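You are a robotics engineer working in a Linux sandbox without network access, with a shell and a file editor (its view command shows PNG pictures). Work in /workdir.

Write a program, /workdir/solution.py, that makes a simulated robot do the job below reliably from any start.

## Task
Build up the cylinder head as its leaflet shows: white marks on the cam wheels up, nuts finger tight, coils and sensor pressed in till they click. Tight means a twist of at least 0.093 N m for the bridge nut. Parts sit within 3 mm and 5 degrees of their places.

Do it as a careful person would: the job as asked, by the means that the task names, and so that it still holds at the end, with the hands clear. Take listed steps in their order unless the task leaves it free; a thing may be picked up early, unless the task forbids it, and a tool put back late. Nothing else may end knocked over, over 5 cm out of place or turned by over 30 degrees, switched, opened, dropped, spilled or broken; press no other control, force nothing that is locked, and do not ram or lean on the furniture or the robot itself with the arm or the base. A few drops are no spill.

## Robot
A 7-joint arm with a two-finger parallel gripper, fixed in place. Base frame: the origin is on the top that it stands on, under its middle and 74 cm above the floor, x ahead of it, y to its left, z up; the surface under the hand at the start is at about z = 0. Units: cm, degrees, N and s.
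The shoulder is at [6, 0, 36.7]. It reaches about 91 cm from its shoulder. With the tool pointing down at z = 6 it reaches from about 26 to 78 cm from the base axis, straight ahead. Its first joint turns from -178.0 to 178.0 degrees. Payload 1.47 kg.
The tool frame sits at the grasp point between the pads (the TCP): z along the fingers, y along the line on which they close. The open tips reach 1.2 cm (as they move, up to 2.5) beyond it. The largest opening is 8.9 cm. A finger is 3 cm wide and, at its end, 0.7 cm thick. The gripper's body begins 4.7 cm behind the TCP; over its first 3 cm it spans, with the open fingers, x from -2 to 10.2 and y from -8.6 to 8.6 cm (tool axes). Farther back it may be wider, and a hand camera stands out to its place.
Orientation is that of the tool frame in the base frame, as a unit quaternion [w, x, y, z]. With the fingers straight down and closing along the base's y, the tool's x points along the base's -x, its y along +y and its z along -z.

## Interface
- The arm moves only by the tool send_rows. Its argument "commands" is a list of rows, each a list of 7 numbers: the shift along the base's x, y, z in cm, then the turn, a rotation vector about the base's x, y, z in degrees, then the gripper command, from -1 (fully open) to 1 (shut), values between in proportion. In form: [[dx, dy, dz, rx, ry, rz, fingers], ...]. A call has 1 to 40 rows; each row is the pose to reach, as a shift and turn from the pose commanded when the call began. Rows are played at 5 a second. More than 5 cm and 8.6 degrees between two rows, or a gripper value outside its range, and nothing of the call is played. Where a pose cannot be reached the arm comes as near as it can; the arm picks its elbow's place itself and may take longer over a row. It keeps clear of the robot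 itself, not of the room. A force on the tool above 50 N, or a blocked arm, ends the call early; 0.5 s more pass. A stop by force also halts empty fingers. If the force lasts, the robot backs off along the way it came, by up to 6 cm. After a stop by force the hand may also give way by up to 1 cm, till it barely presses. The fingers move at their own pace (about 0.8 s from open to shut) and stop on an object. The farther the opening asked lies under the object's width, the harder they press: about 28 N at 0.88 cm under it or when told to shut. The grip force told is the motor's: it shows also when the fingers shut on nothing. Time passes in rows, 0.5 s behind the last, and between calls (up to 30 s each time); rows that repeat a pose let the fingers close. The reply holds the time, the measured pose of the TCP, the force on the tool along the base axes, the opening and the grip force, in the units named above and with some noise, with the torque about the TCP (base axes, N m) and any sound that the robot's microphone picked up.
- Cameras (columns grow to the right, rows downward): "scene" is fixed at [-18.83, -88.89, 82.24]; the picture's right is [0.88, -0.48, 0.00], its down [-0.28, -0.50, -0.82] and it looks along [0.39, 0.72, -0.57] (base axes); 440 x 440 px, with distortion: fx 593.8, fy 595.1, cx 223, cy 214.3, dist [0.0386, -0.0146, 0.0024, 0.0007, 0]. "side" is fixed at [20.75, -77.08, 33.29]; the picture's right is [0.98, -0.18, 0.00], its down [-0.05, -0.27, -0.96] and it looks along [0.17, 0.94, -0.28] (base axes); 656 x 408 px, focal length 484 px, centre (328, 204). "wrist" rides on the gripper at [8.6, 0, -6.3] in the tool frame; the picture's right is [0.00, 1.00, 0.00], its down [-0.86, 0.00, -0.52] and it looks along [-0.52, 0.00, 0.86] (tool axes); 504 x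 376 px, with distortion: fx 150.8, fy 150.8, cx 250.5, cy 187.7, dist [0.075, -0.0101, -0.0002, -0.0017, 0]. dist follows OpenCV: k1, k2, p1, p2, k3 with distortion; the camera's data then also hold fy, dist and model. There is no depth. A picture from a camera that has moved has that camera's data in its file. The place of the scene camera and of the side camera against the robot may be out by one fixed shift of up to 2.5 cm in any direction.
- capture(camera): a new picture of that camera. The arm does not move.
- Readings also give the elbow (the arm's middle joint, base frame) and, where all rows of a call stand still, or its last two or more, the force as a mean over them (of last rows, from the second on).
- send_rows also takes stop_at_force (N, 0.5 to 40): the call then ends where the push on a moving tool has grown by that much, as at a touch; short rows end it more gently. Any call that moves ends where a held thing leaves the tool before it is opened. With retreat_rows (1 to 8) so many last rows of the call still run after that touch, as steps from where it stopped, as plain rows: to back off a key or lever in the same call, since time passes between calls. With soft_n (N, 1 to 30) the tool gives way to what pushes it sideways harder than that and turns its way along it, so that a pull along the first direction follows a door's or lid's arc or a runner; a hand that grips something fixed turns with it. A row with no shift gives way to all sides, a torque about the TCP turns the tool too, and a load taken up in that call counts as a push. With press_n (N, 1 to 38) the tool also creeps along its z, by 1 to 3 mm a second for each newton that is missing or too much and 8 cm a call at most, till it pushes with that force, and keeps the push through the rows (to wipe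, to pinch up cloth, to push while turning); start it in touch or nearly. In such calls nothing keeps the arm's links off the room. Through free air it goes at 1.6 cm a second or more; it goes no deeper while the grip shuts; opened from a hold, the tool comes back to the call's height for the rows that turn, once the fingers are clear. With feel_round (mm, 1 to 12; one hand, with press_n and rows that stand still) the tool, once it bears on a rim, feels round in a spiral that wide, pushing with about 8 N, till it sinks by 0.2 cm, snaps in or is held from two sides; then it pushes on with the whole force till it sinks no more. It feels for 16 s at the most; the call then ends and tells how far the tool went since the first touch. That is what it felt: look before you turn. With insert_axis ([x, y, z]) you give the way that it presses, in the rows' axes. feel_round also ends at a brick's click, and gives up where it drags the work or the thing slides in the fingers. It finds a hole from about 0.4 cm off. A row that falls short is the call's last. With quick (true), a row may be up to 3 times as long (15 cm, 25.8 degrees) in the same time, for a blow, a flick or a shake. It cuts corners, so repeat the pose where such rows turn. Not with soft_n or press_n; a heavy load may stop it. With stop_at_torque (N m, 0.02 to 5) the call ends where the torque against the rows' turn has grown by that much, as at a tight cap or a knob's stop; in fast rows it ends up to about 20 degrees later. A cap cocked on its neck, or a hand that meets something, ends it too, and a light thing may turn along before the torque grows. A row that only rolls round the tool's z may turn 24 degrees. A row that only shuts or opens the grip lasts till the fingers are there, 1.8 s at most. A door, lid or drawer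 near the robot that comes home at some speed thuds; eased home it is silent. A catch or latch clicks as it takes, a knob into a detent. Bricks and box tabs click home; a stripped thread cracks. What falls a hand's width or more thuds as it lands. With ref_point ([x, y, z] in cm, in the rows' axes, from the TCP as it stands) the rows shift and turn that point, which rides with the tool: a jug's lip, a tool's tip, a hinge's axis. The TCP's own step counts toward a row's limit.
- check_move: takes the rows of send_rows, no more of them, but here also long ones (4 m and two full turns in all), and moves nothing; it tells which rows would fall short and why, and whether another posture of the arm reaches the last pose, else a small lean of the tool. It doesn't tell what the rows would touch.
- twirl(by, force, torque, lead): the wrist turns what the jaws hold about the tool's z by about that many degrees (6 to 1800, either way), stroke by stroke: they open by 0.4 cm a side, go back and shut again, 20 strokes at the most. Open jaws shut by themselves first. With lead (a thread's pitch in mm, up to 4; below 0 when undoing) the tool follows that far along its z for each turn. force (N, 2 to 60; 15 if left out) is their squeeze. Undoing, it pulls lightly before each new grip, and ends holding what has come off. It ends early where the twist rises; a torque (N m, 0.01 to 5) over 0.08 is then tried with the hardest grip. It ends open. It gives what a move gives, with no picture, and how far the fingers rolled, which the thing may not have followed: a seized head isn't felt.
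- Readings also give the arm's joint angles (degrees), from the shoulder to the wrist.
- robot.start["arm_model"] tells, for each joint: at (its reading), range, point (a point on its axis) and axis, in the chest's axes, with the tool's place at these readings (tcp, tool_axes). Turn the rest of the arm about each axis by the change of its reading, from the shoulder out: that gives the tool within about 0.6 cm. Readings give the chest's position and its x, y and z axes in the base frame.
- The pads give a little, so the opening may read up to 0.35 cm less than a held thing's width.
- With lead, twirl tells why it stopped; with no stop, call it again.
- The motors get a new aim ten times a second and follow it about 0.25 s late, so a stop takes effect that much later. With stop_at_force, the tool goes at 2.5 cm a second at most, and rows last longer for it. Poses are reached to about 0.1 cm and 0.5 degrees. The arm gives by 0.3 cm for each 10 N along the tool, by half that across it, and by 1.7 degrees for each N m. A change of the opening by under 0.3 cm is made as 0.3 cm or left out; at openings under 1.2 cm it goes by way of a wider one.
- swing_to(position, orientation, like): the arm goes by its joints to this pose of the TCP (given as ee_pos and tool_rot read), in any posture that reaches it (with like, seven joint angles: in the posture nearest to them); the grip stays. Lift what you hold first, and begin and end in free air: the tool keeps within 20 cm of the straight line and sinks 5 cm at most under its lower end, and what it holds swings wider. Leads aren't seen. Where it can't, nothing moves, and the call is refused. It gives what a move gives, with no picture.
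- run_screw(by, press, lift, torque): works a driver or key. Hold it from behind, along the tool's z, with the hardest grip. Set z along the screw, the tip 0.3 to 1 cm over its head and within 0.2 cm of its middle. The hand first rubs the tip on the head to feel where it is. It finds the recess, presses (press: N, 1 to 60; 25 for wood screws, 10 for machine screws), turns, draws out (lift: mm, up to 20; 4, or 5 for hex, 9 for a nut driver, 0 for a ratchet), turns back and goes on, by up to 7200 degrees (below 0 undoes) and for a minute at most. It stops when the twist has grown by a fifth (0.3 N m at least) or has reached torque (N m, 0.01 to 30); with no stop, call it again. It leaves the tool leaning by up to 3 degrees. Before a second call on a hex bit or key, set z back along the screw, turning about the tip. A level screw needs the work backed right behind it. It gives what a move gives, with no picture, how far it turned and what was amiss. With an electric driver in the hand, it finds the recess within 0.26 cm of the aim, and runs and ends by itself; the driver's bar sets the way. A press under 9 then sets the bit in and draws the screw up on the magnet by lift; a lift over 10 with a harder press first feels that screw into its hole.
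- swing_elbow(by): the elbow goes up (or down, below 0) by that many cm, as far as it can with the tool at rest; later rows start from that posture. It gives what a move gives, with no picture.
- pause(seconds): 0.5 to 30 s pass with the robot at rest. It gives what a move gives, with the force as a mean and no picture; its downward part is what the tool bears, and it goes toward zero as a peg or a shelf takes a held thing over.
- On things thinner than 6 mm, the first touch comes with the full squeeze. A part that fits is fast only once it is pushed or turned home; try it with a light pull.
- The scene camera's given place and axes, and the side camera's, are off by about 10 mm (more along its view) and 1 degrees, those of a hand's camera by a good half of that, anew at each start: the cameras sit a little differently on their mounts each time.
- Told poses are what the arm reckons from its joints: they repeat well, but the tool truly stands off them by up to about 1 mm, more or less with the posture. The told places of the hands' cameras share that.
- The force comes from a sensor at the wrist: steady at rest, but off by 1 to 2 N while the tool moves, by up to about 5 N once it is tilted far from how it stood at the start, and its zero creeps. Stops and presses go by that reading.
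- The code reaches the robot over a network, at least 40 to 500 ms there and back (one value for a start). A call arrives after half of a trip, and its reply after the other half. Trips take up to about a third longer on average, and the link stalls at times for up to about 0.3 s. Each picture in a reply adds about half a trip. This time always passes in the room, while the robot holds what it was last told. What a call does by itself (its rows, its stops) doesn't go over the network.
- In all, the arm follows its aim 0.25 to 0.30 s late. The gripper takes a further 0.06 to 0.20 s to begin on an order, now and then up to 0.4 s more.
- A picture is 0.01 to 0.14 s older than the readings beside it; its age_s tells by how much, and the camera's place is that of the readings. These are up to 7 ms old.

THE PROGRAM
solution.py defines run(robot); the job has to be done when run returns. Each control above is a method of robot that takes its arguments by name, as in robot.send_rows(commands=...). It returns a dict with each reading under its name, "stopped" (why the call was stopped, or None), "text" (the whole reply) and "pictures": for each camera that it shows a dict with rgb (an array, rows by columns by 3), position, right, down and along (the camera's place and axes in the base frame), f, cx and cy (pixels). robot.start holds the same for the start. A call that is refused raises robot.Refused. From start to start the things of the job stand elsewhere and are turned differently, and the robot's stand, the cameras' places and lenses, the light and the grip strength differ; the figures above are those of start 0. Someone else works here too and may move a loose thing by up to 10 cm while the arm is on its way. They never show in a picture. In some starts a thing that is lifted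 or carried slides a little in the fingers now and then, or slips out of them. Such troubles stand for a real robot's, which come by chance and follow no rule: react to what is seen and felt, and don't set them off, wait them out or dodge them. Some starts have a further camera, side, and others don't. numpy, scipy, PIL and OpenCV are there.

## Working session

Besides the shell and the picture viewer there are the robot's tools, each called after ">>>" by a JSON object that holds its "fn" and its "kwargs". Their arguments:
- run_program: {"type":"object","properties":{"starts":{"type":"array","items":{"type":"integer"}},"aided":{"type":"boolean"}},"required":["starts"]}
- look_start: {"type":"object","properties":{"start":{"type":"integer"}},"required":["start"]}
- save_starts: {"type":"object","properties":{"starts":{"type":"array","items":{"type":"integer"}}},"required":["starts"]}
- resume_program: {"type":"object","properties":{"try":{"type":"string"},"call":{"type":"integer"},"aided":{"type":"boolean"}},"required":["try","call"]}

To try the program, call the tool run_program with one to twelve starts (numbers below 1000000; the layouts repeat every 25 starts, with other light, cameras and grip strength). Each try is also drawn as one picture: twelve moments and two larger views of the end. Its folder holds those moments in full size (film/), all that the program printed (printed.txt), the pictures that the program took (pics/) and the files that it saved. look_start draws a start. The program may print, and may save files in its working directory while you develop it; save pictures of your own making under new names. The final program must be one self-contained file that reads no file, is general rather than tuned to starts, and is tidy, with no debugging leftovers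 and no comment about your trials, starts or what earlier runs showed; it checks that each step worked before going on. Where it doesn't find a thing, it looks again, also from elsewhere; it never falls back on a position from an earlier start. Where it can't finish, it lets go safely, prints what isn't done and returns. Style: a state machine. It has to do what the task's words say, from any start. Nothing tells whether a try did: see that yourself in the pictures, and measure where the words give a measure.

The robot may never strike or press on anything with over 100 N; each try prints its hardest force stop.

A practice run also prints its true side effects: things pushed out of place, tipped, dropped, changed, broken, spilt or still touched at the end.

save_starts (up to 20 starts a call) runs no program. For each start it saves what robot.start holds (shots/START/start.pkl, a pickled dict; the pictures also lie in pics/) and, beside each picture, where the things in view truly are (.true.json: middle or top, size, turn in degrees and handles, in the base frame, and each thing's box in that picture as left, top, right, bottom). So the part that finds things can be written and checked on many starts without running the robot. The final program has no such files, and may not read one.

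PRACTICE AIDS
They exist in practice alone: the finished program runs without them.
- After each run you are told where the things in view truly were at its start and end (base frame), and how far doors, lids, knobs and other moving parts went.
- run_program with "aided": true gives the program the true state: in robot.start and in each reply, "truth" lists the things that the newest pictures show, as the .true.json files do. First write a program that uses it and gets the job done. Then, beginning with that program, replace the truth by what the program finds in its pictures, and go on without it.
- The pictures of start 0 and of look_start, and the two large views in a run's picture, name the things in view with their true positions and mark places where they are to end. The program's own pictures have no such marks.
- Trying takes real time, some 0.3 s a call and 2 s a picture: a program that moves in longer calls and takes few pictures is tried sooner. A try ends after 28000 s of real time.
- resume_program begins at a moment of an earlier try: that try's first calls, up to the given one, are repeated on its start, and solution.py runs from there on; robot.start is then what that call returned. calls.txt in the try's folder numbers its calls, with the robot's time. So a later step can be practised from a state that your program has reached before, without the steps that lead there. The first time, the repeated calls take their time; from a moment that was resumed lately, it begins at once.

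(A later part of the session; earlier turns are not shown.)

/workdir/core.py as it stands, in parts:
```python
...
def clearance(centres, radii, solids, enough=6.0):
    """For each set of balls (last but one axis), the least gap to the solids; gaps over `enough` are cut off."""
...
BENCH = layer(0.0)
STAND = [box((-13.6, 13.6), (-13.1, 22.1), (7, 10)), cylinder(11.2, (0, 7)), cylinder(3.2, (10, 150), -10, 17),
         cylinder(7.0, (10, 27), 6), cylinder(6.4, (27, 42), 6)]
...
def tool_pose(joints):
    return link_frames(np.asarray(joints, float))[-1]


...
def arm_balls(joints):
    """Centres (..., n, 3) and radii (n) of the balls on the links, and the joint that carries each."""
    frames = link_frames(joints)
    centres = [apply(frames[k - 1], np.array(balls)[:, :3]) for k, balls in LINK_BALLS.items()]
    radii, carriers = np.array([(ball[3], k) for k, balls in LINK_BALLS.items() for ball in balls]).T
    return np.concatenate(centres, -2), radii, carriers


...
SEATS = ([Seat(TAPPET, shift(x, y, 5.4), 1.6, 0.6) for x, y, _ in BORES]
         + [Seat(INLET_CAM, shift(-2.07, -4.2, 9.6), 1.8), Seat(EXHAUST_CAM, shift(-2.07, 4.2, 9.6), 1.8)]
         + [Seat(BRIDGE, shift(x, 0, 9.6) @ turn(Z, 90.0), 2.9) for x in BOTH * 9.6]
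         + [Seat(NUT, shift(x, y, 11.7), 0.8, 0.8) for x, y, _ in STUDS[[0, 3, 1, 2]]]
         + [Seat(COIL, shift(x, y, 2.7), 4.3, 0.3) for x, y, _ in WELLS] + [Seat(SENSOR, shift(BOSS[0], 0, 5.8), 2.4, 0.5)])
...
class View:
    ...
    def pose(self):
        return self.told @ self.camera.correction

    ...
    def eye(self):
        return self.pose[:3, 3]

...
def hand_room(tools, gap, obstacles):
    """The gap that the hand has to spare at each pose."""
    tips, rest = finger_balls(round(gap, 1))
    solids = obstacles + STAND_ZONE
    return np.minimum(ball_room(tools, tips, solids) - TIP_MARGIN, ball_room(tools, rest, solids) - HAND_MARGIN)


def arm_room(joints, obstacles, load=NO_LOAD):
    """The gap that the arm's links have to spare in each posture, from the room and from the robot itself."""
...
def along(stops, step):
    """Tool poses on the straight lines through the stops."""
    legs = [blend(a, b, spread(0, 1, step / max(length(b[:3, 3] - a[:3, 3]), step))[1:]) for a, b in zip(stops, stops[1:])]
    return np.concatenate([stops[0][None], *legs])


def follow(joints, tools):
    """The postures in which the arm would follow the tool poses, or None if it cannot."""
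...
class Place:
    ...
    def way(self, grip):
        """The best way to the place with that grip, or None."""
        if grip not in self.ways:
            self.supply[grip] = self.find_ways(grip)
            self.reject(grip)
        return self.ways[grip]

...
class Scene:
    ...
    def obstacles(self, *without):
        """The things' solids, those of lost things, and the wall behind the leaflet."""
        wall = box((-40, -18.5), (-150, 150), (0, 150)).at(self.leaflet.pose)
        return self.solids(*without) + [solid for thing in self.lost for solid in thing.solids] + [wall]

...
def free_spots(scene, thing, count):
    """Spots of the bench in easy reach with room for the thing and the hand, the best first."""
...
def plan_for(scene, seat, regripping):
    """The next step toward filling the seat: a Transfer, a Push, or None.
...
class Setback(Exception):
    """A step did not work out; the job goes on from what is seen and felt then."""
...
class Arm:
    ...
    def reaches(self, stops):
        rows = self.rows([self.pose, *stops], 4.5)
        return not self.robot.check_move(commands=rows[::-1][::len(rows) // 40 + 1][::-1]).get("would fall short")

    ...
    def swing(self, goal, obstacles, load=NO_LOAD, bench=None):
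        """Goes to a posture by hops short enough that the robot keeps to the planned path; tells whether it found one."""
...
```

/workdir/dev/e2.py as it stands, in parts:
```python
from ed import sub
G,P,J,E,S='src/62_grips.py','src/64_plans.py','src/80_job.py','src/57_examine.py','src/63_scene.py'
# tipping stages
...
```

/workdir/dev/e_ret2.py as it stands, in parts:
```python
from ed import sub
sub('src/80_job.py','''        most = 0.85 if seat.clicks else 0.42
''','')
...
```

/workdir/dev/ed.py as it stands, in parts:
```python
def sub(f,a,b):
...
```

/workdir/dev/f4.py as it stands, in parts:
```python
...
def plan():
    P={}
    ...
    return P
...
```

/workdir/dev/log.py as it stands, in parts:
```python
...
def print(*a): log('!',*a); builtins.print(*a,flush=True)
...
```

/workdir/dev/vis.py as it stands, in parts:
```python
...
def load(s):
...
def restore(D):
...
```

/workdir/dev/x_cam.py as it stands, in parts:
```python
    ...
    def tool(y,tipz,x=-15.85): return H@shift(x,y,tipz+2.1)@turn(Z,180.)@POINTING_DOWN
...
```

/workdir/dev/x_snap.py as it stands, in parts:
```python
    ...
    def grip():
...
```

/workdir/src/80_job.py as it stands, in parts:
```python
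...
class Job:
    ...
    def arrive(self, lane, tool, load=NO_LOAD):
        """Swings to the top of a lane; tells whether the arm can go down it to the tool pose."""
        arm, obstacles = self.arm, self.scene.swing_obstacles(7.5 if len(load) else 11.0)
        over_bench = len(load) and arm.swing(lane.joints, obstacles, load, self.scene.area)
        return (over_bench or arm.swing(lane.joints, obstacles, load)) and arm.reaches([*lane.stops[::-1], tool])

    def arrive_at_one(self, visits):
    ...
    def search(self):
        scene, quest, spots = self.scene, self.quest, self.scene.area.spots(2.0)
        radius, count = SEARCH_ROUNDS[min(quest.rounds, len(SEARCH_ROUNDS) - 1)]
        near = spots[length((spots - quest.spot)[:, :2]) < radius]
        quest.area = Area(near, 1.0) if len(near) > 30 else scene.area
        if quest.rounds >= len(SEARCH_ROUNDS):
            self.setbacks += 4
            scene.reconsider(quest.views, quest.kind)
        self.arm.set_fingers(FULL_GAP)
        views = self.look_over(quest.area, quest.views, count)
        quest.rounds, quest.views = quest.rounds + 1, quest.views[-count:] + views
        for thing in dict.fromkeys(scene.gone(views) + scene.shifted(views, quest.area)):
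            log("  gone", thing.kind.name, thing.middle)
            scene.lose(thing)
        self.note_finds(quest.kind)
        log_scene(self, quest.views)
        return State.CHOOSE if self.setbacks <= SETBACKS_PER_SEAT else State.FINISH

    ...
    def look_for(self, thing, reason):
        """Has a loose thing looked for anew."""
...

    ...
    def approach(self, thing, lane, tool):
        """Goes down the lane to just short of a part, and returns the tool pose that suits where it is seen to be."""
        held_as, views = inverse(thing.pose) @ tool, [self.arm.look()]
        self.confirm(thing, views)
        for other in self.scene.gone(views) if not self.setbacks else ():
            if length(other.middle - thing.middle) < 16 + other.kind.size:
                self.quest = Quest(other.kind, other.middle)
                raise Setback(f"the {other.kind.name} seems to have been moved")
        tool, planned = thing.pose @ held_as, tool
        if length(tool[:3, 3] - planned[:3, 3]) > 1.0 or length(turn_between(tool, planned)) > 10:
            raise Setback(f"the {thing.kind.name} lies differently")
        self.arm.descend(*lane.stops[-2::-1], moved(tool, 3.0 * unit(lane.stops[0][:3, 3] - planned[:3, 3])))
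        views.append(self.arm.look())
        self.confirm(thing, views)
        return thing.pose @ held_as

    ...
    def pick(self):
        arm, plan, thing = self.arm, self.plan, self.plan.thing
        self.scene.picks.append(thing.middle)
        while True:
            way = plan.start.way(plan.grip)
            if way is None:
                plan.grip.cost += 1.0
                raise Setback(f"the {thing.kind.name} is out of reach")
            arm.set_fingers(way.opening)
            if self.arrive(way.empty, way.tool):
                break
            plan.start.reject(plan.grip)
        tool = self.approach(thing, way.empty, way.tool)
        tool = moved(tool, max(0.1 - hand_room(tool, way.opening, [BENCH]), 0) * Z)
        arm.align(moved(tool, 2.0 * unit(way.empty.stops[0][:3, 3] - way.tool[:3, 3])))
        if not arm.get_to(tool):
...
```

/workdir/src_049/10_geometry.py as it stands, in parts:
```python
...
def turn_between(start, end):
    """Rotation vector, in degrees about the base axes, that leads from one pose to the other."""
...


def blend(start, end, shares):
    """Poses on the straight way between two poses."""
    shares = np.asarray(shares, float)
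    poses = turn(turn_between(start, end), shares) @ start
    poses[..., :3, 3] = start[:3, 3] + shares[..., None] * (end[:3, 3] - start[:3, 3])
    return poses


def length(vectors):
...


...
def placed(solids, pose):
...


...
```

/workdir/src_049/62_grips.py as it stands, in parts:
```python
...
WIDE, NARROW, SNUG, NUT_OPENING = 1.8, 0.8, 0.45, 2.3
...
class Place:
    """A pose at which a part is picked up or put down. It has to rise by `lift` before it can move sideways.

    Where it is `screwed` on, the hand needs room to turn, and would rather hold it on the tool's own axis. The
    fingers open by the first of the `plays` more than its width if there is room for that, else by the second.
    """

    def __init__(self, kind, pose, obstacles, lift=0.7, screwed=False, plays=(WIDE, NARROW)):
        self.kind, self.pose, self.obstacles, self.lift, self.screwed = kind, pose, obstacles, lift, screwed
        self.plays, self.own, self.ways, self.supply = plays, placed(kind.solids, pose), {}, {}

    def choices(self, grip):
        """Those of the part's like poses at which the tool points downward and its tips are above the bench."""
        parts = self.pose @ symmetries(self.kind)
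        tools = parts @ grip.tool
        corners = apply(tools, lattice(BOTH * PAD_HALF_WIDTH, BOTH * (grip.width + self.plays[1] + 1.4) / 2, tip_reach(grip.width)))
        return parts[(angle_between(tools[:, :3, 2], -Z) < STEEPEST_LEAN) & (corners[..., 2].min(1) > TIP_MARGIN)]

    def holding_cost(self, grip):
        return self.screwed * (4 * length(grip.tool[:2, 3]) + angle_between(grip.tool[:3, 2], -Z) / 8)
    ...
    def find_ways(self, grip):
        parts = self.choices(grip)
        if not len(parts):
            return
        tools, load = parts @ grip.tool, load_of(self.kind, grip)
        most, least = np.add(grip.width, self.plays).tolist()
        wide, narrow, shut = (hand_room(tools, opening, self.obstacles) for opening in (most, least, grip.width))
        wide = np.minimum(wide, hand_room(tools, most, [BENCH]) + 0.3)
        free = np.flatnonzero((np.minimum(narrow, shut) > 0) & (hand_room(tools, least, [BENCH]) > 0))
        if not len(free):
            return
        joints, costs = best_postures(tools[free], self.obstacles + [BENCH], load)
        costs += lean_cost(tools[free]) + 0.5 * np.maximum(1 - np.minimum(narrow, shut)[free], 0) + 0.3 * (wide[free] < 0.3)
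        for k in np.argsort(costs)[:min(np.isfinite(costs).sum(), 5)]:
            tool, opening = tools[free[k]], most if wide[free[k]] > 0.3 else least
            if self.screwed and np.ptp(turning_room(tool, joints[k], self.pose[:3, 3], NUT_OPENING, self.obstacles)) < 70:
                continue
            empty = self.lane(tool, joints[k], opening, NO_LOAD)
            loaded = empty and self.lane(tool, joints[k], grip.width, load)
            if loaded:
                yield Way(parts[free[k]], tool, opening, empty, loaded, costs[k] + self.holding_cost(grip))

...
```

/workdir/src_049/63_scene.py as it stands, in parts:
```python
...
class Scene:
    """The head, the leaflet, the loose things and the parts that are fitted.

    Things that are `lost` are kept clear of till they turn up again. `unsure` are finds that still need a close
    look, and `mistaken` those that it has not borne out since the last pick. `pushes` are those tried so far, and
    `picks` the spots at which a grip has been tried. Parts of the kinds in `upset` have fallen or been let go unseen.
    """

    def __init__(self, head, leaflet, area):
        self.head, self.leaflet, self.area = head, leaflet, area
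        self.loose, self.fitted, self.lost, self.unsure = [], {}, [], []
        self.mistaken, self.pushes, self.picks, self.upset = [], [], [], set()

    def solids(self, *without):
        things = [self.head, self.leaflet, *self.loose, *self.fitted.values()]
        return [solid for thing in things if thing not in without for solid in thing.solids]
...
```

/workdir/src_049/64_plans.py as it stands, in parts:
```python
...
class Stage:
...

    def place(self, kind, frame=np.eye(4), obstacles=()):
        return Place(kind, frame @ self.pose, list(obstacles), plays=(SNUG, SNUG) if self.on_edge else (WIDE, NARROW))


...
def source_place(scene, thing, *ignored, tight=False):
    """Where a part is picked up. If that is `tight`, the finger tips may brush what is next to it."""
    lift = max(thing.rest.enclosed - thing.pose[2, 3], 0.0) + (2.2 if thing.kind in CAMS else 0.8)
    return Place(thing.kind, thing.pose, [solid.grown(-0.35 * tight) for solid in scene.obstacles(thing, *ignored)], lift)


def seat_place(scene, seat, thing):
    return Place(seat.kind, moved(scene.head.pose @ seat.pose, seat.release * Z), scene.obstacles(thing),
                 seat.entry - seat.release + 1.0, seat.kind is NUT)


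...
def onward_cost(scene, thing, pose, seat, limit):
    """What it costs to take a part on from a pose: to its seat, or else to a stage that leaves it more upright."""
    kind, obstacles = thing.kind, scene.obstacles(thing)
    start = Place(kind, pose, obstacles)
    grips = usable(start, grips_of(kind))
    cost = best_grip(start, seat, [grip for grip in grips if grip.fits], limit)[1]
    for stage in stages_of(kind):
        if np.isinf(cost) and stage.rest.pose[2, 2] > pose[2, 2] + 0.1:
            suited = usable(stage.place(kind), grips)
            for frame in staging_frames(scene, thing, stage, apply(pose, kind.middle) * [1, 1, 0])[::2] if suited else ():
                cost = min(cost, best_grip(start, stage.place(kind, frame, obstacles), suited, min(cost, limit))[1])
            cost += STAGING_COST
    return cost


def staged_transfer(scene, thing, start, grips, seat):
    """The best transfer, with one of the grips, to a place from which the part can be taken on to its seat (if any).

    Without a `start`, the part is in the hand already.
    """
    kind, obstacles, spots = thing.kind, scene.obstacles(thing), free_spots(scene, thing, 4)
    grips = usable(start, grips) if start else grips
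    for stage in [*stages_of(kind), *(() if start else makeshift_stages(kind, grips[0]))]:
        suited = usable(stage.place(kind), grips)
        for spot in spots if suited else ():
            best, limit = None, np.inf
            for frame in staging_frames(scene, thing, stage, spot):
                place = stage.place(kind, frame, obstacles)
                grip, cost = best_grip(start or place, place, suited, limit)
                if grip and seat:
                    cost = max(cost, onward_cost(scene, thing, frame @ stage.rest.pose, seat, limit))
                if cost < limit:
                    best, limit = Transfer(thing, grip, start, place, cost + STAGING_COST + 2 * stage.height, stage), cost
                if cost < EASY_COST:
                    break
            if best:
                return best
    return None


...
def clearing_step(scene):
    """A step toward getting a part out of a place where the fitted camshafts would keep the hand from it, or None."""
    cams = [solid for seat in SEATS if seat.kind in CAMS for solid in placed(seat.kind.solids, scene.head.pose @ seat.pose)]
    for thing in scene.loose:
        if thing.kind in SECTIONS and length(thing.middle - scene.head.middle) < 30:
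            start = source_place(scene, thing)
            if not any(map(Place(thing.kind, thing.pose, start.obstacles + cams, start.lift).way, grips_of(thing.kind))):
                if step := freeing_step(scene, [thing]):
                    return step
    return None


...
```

View /workdir/runs/050_start318/film.png

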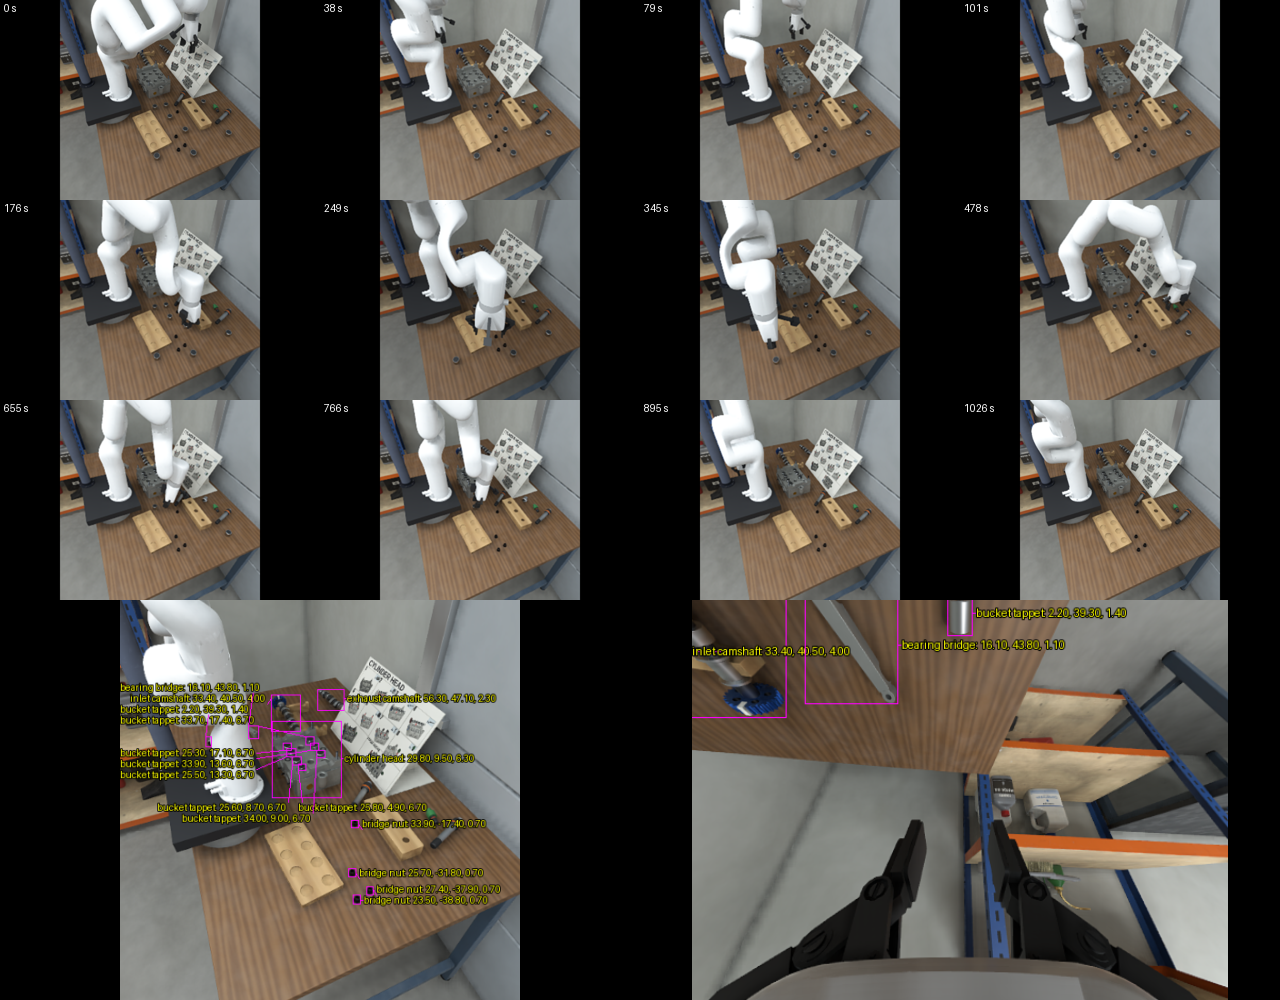

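```bash
cd /workdir/dev; export OMP_NUM_THREADS=1; cat > t318.py <<'E'
from vis import *
for n,k in ((int(sys.argv[1]),7),):
    D=pickle.load(open(f'../runs/050_start318/state{n}.pkl','rb')); sc,cam=restore(D); p=plan_for(sc,SEATS[k],False)
    print(type(p).__name__,p.thing.middle,p.thing.pose[:3,2],p.cost,p.stage and p.stage.pose[:3,2])
    for pl in (p.start,p.end):
        w=pl.way(p.grip); print('tool',w.tool[:3,3],w.tool[:3,2],w.tool[:3,0],'cost',w.cost)
        for lane in (w.empty,w.loaded):
            print(' lane',[s[:3,3] for s in lane.stops],lane.joints)
        tr=follow(w.empty.joints,along([*w.empty.stops[::-1],w.tool],3.0)); print(tr.round()); print(arm_room(tr,sc.obstacles(p.thing)+[BENCH]), hand_room(tool_pose(tr),w.opening,[]))
        c,r,car=arm_balls(tr); print([clearance(c[:,car>=4],r[car>=4],[s]).round(1)[-1] for s in STAND])
    print(free_spots(sc,p.thing,4))
E
python3 t318.py 658; grep -n "STAGE" ../runs/050_start318/log.txt | head -3; grep CHOOSE ../runs/050_start318/log.txt | sed -n 14,18p; grep -h "check_move:" ../runs/04[5-9]_*/log.txt ../runs/050_*/log.txt | sed 's/.*(row [0-9]*: //; s/short by.*degrees//' | cut -c1-100| sort | uniq -c; grep -c "check_move:" ../runs/04[5-9]_*/log.txt ../runs/050_*/log.txt | grep -v ":0"
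```

```text
Transfer [ 2.18 39.18  1.4 ] [ 0.11 -0.99  0.  ] 5.8351017668452165 [0. 0. 1.]
tool [ 2.36 37.6   3.18] [-0.06  0.5  -0.87] [ 0.1  -0.86 -0.5 ] cost 1.57069676866874
 lane [array([ 2.01, 41.59,  6.65]), array([ 2.01, 41.59, 20.32])] [106.87  -5.38  -5.11 161.48  26.86  -6.75 157.62]
 lane [array([ 2.36, 37.6 ,  3.98]), array([ 2.36, 37.6 ,  6.98]), array([ 2.36, 37.6 , 13.18])] [ 58.16  12.44  41.35 168.1   17.24 -28.92 162.7 ]
[[107.  -5.  -5. 161.  27.  -7. 158.]
 [ 31.   3.  69. 162.  19. -14. 163.]
 [ 66.  10.  34. 161.  18. -21. 163.]
 [ 73.  18.  26. 160.  16. -27. 163.]
 [ 76.  25.  22. 158.  15. -33. 163.]
 [ 78.  32.  19. 156.  13. -38. 163.]
 [ 78.  37.  19. 158.  12. -44. 163.]
 [ 78.  42.  18. 159.  10. -50. 163.]]
[4.03 0.26 4.85 4.85 4.16 3.43 3.02 2.62] [5.5  5.5  5.5  5.5  5.19 5.16 3.17 1.54]
[np.float64(5.7), np.float64(6.0), np.float64(5.0), np.float64(6.0), np.float64(6.0)]
tool [ 3.05 40.57  2.89] [-0.55 -0.67 -0.5 ] [-0.32 -0.39  0.87] cost 2.208027719278366
 lane [array([ 7.42, 45.94,  6.89]), array([ 7.42, 45.94, 20.02])] [  76.13   53.52   -0.99   68.27   23.75  114.12 -157.62]
 lane [array([ 3.05, 40.57,  3.59]), array([ 3.05, 40.57,  6.59]), array([ 3.05, 40.57, 12.89])] [  79.     48.54    0.22   90.31   24.28   97.16 -161.61]
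[[  76.   54.   -1.   68.   24.  114. -158.]
 [  76.   56.   -0.   68.   23.  112. -158.]
 [  76.   59.   -0.   68.   23.  110. -159.]
 [  76.   62.    0.   67.   22.  108. -160.]
 [  76.   65.   -0.   65.   22.  106. -160.]
 [  76.   69.   -1.   63.   23.  105. -161.]
 [  77.   66.    1.   71.   22.   99. -162.]
 [  78.   64.    1.   78.   23.   95. -163.]
 [  77.   62.    3.   84.   22.   90. -163.]]
[2.15 2.1  2.   1.95 1.87 1.76 1.74 1.67 1.77] [5.5 5.5 5.5 5.5 5.5 5.5 5.5 5.5 5.5]
[np.float64(6.0), np.float64(6.0), np.float64(6.0), np.float64(6.0), np.float64(6.0)]
[[ 1.93 39.18  0.  ]
 [ 1.93 49.18  0.  ]
 [11.82 34.18  0.  ]
 [24.19 31.69  0.  ]]
164:  plan 7 tappet [53.9 -15.55 1.40] STAGE t90 h0.0 6.25 w 2.80 lean 15 15
185:  plan 7 tappet [2.18 39.2 1.40] STAGE t0 h0.0 5.83 w 2.80 lean 30 60
191:  plan 7 tappet [2.18 39.2 1.40] STAGE t0 h0.0 6.83 w 2.80 lean 30 60
CHOOSE #555 t802 cpu52 m209
CHOOSE #598 t865 cpu56 m209
CHOOSE #614 t884 cpu57 m209
CHOOSE #658 t963 cpu59 m209
CHOOSE #664 t973 cpu59 m209
      6 joint 7 at its end (1 is at the shoulder); ; another posture of the arm reaches the last pose)
     14 the arm would meet the robot's body; ; another posture of the arm reaches the last pose)
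../runs/050_start318/log.txt:20
```

```bash
cd /workdir; cat > dev/e_ref.py <<'E'
from ed import sub
sub('src/62_grips.py','''    fingers open by the first of the `plays` more than its width if there is room for that, else by the second.
    """

    def __init__(self, kind, pose, obstacles, lift=0.7, screwed=False, plays=(WIDE, NARROW)):
        self.kind, self.pose, self.obstacles, self.lift, self.screwed = kind, pose, obstacles, lift, screwed
        self.plays, self.own, self.ways, self.supply = plays, placed(kind.solids, pose), {}, {}
''','''    fingers open by the first of the `plays` more than its width if there is room for that, else by the second.
    Tool poses near the `barred` ones are not used.
    """

    def __init__(self, kind, pose, obstacles, barred=(), lift=0.7, screwed=False, plays=(WIDE, NARROW)):
        self.kind, self.pose, self.obstacles, self.barred, self.lift, self.screwed = kind, pose, obstacles, barred, lift, screwed
        self.plays, self.own, self.ways, self.supply = plays, placed(kind.solids, pose), {}, {}
''')
sub('src/62_grips.py','''        parts = self.choices(grip)
        if not len(parts):
''','''        parts = np.array([part for part in self.choices(grip) if not any(is_near(part @ grip.tool, tool) for tool in self.barred)])
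        if not len(parts):
''')
sub('src/10_geometry.py','''def blend(start, end, shares):''','''def is_near(pose, other):
    return length((pose - other)[:3, 3]) < 1.0 and length(turn_between(pose, other)) < 10


def blend(start, end, shares):''')
sub('src/80_job.py','''        if length(tool[:3, 3] - planned[:3, 3]) > 1.0 or length(turn_between(tool, planned)) > 10:
''','''        if not is_near(tool, planned):
''')
sub('src/63_scene.py','''    `picks` the spots at which a grip has been tried. Parts of the kinds in `upset` have fallen or been let go unseen.
''','''    `picks` the spots at which a grip has been tried. Parts of the kinds in `upset` have fallen or been let go unseen.
    `barred` are tool poses that the arm could not get to.
''')
sub('src/63_scene.py','''self.mistaken, self.pushes, self.picks, self.upset = [], [], [], set()''','''self.mistaken, self.pushes, self.picks, self.barred, self.upset = [], [], [], [], set()''')
sub('src/64_plans.py','''    def place(self, kind, frame=np.eye(4), obstacles=()):
        return Place(kind, frame @ self.pose, list(obstacles), plays=''','''    def place(self, kind, frame=np.eye(4), obstacles=(), barred=()):
        return Place(kind, frame @ self.pose, list(obstacles), barred, plays=''')
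sub('src/64_plans.py','''for solid in scene.obstacles(thing, *ignored)], lift)''','''for solid in scene.obstacles(thing, *ignored)], scene.barred, lift)''')
sub('src/64_plans.py','''seat.release * Z), scene.obstacles(thing),
''','''seat.release * Z), scene.obstacles(thing), scene.barred,
''')
sub('src/64_plans.py','''    start = Place(kind, pose, obstacles)
''','''    start = Place(kind, pose, obstacles, scene.barred)
''')
sub('src/64_plans.py','''stage.place(kind, frame, obstacles), suited, min(cost, limit))[1])''','''stage.place(kind, frame, obstacles, scene.barred), suited, min(cost, limit))[1])''')
sub('src/64_plans.py','''place = stage.place(kind, frame, obstacles)
''','''place = stage.place(kind, frame, obstacles, scene.barred)
''')
sub('src/64_plans.py','''start.obstacles + cams, start.lift)''','''start.obstacles + cams, lift=start.lift)''')
sub('src/80_job.py','''        return (over_bench or arm.swing(lane.joints, obstacles, load)) and arm.reaches([*lane.stops[::-1], tool])
''','''        arrived = (over_bench or arm.swing(lane.joints, obstacles, load)) and arm.reaches([*lane.stops[::-1], tool])
        self.scene.barred += [tool] * (not arrived)
        return arrived
''')
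sub('src/80_job.py','''            self.setbacks += 4
            self.look_for(scene.parts''','''            self.setbacks += 4
            scene.barred.clear()
            self.look_for(scene.parts''')
sub('src/80_job.py','''                plan.grip.cost += 1.0
                raise Setback(f"the {thing.kind.name} is out of reach")''','''                raise Setback(f"the {thing.kind.name} is out of reach")''')
E
cd dev && python3 e_ref.py && cd .. && ./build.sh dev/log.py; grep -n "Place(" src/*.py | cut -c1-170; awk 'length>134' src/*.py | cut -c1-160
cat > dev/t318b.py <<'E'
from vis import *
D=pickle.load(open(f'../runs/050_start318/state658.pkl','rb')); sc,cam=restore(D)
for i in range(6):
    t0=time.time(); p=plan_for(sc,SEATS[7],False)
    if not isinstance(p,Transfer): print(p); break
    a,b=p.start.way(p.grip),p.end.way(p.grip)
    print('%.1fs'%(time.time()-t0),p.cost,'stage',p.stage.pose[:3,2],p.stage.height,'start',a.tool[:3,3],a.tool[:3,2],a.tool[:3,0],a.empty.joints.round(),'end',b.part[:3,3],b.part[:3,2],b.tool[:3,2],b.loaded.joints.round())
    sc.barred.append(a.tool)
E
cd dev; OMP_NUM_THREADS=1 python3 t318b.py
```

```text
3064 solution.py
src/64_plans.py:23:        return Place(kind, frame @ self.pose, list(obstacles), barred, plays=(SNUG, SNUG) if self.on_edge else (WIDE, NARROW))
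src/64_plans.py:50:    return Place(thing.kind, thing.pose, [solid.grown(-0.35 * tight) for solid in scene.obstacles(thing, *ignored)], scene.barred, lift)
src/64_plans.py:54:    return Place(seat.kind, moved(scene.head.pose @ seat.pose, seat.release * Z), scene.obstacles(thing), scene.barred,
src/64_plans.py:111:    start = Place(kind, pose, obstacles, scene.barred)
src/64_plans.py:159:    place = Place(thing.kind, thing.pose, scene.obstacles(thing))
src/64_plans.py:176:    place, section = Place(thing.kind, thing.pose, scene.obstacles(thing)), SEATED_SECTIONS[thing.kind]
src/64_plans.py:195:    place, grips = Place(thing.kind, thing.pose, []), grips_of(thing.kind)
src/64_plans.py:262:            if not any(map(Place(thing.kind, thing.pose, start.obstacles + cams, lift=start.lift).way, grips_of(thing.kind))):
src/65_viewpoints.py:43:    place, turns = Place(thing.kind, thing.pose, scene.obstacles()), tool_turns()
    return Place(thing.kind, thing.pose, [solid.grown(-0.35 * tight) for solid in scene.obstacles(thing, *ignored)], scene.barred, lift)
        log("head", share, scene.head.pose[:2, 3], heading(scene.head.pose[:3, 0]), arm.camera.correction[:3, 3], turn_between(np.eye(4), arm.camera.correction)
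        log("  check", len(views), seen.score, (inverse(frame) @ seen.pose)[:3, 3], turn_between(np.eye(4), inverse(frame) @ seen.pose)[0], log_truth(self, thin
0.7s 5.8351017668452165 stage [0. 0. 1.] 0.0 start [ 2.36 37.6   3.18] [-0.06  0.5  -0.87] [ 0.1  -0.86 -0.5 ] [107.  -5.  -5. 161.  27.  -7. 158.] end [ 1.93 39.18  0.  ] [0. 0. 1.] [-0.55 -0.67 -0.5 ] [  79.   49.    0.   90.   24.   97. -162.]
0.9s 7.751943962112456 stage [0. 0. 1.] 0.5 start [ 2.42 37.1   3.06] [-0.03  0.26 -0.97] [ 0.11 -0.96 -0.26] [ 34.  -9.  64. 150.  22.  20. 163.] end [ 1.93 39.18  0.5 ] [0. 0. 1.] [-0.39 -0.88 -0.26] [  81.   68.    4.   62.   17.  122. -163.]
3.3s 6.294303948058821 stage [1. 0. 0.] 0.0 start [ 2.12 39.73  2.74] [ 0. -0. -1.] [-0.11  0.99 -0.  ] [ 97.  -1.  -1. 142.  -0.  39.  -1.] end [ 1.11 38.17  1.4 ] [0.63 0.78 0.  ] [ 0.  0. -1.] [  96.    9.    0.  146.   -0.   26. -134.]
3.2s 6.294303948058821 stage [1. 0. 0.] 0.0 start [ 2.24 38.63  2.74] [-0. -0. -1.] [-0.11  0.99 -0.  ] [ 96.  -3.  -1. 144.  -0.  39.  -1.] end [ 1.11 38.17  1.4 ] [0.63 0.78 0.  ] [ 0. -0. -1.] [  95.   10.   -0.  144.    0.   26. -136.]
3.3s 6.294303948058821 stage [1. 0. 0.] 0.0 start [ 2.12 39.73  2.74] [ 0. -0. -1.] [ 0.11 -0.99  0.  ] [   2.   16.   94.  141.  -24.   43. -163.] end [ 1.11 38.17  1.4 ] [0.63 0.78 0.  ] [ 0.  0. -1.] [ 96.   9.   0. 146.  -0.  26.  46.]
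3.2s 6.294303948058821 stage [1. 0. 0.] 0.0 start [ 2.24 38.63  2.74] [-0. -0. -1.] [ 0.11 -0.99  0.  ] [  -5.   17.  100.  143.  -25.   43. -162.] end [ 1.11 38.17  1.4 ] [0.63 0.78 0.  ] [ 0. -0. -1.] [ 95.  10.  -0. 144.   0.  26.  44.]
```

```bash
cd /workdir && sed -n 1,110p src/64_plans.py && ls runs | tail -5
```

```text
# ---------------------------------------------------------------------------------------------------------
# Deciding how a part gets to its seat
# ---------------------------------------------------------------------------------------------------------

EASY_COST, STAGING_COST = 3.0, 1.5
LEANS, PUSHING_LEANS = (20.0, 35.0, 50.0), (20.0, 35.0, 50.0, 65.0, 75.0)


@dataclass
class Stage:
    """A way to put a part down: it is let go at `pose`, `height` above the bench, and settles in `rest`.

    One that is put down `on_edge` is tipped onto its face by drawing the barely opened fingers back over it.
    """
    rest: Rest
    pose: np.ndarray
    height: float
    on_edge: bool = False

    def place(self, kind, frame=np.eye(4), obstacles=(), barred=()):
        return Place(kind, frame @ self.pose, list(obstacles), barred, plays=(SNUG, SNUG) if self.on_edge else (WIDE, NARROW))


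@dataclass
class Transfer:
    """Picks a part up at one place and takes it to another: its seat or, to be gripped anew, a spot on the bench."""
    thing: Thing
    grip: Grip
    start: Place
    end: Place
    cost: float
    stage: Stage = None


@dataclass
class Push:
    """Sets the shut finger tips behind a point of a part, or on its top, and moves them on by `stroke`."""
    thing: Thing
    contact: np.ndarray
    visit: Visit
    stroke: np.ndarray
    by_top: bool


def source_place(scene, thing, *ignored, tight=False):
    """Where a part is picked up. If that is `tight`, the finger tips may brush what is next to it."""
    lift = max(thing.rest.enclosed - thing.pose[2, 3], 0.0) + (2.2 if thing.kind in CAMS else 0.8)
    return Place(thing.kind, thing.pose, [solid.grown(-0.35 * tight) for solid in scene.obstacles(thing, *ignored)], scene.barred, lift)


def seat_place(scene, seat, thing):
    return Place(seat.kind, moved(scene.head.pose @ seat.pose, seat.release * Z), scene.obstacles(thing), scene.barred,
                 seat.entry - seat.release + 1.0, seat.kind is NUT)


@lru_cache(maxsize=None)
def stages_of(kind):
    """The ways to put a part down, the ones that leave it most nearly upright first.

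    Where the fingers would touch the bench first, it is put on an edge, or let go just above the bench.
    """
    stages = []
    for rest in sorted([kind.rests[0], *kind.upsets], key=lambda rest: -round(rest.pose[2, 2], 2)):
        stages.append(Stage(rest, rest.pose, 0.0))
        for roll in {BRIDGE: (40.0, -40.0), NUT: (35.0,)}.get(kind, ()):
            pose = turn(X, roll) @ rest.pose
            foot = kind.solids[0].at(pose)
            stages.append(Stage(rest, moved(pose, (foot.extent[2] - foot.pose[2, 3]) * Z), 0.0, True))
        stages += [Stage(rest, moved(rest.pose, height * Z), height) for height in (0.5, 1.0)]
    return stages


def makeshift_stages(kind, grip):
    """Ways to put down a part that is held so that no other will do: upright, or just as it hangs from the hand."""
    for height, pose in itertools.product((0.0, 1.0, 2.5), (np.eye(4), POINTING_DOWN @ inverse(grip.tool))):
        lowest = np.min(apply(pose, kind.balls[:, :3])[:, 2] - kind.balls[:, 3])
        yield Stage(kind.rests[0], moved(pose, (height - lowest) * Z), height)


def free_spots(scene, thing, count):
    """Spots of the bench in easy reach with room for the thing and the hand, the best first."""
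    spots, near = scene.area.spots(2.5), (thing.middle + scene.head.middle) / 2 * [1, 1, 0]
    radius = length(spots - SHOULDER * X)
    spots, radius = spots[(radius > 27) & (radius < 64)], radius[(radius > 27) & (radius < 64)]
    solids = scene.obstacles(thing) + STAND
    low = np.minimum(clearance(spots[:, None] + Z, 0.0, solids, 20), scene.area.depth(spots) - 3)
    high = clearance(spots[:, None] + 10 * Z, 0.0, solids, 20)
    scores = 0.5 * np.minimum(low - thing.kind.size, 6) + 0.2 * high - length(spots - near) / 25 - np.abs(radius - 44) / 10
    return spots[low > 3.5][apart(spots[low > 3.5], scores[low > 3.5], 9.0, count)]


def staging_frames(scene, thing, stage, spot):
    """Frames on the bench, turned every way, that put the stage at the spot with room round the part."""
    kind = thing.kind
    yaws = np.arange(0.0, 360, 360 if kind.is_round and abs(stage.pose[2, 2]) > 0.99 else 45)
    frames = moved(turn(Z, heading(spot - SHOULDER) + yaws) @ shift(*-apply(stage.pose, kind.middle)[:2]), spot)
    room = ball_room(frames @ stage.pose, kind.balls, scene.obstacles(thing) + STAND)
    return frames[(room > 1.0) & (scene.area.depth(apply(frames @ stage.pose, kind.balls[:, :3])).min(-1) > 3)]


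def usable(place, grips):
    """The grips with which the hand keeps above the bench at the place."""
    return [grip for grip in grips if len(place.choices(grip))]


def onward_cost(scene, thing, pose, seat, limit):
    """What it costs to take a part on from a pose: to its seat, or else to a stage that leaves it more upright."""
    kind, obstacles = thing.kind, scene.obstacles(thing)
050_start326
050_start328
050_start329
050_start332
050_start333
```

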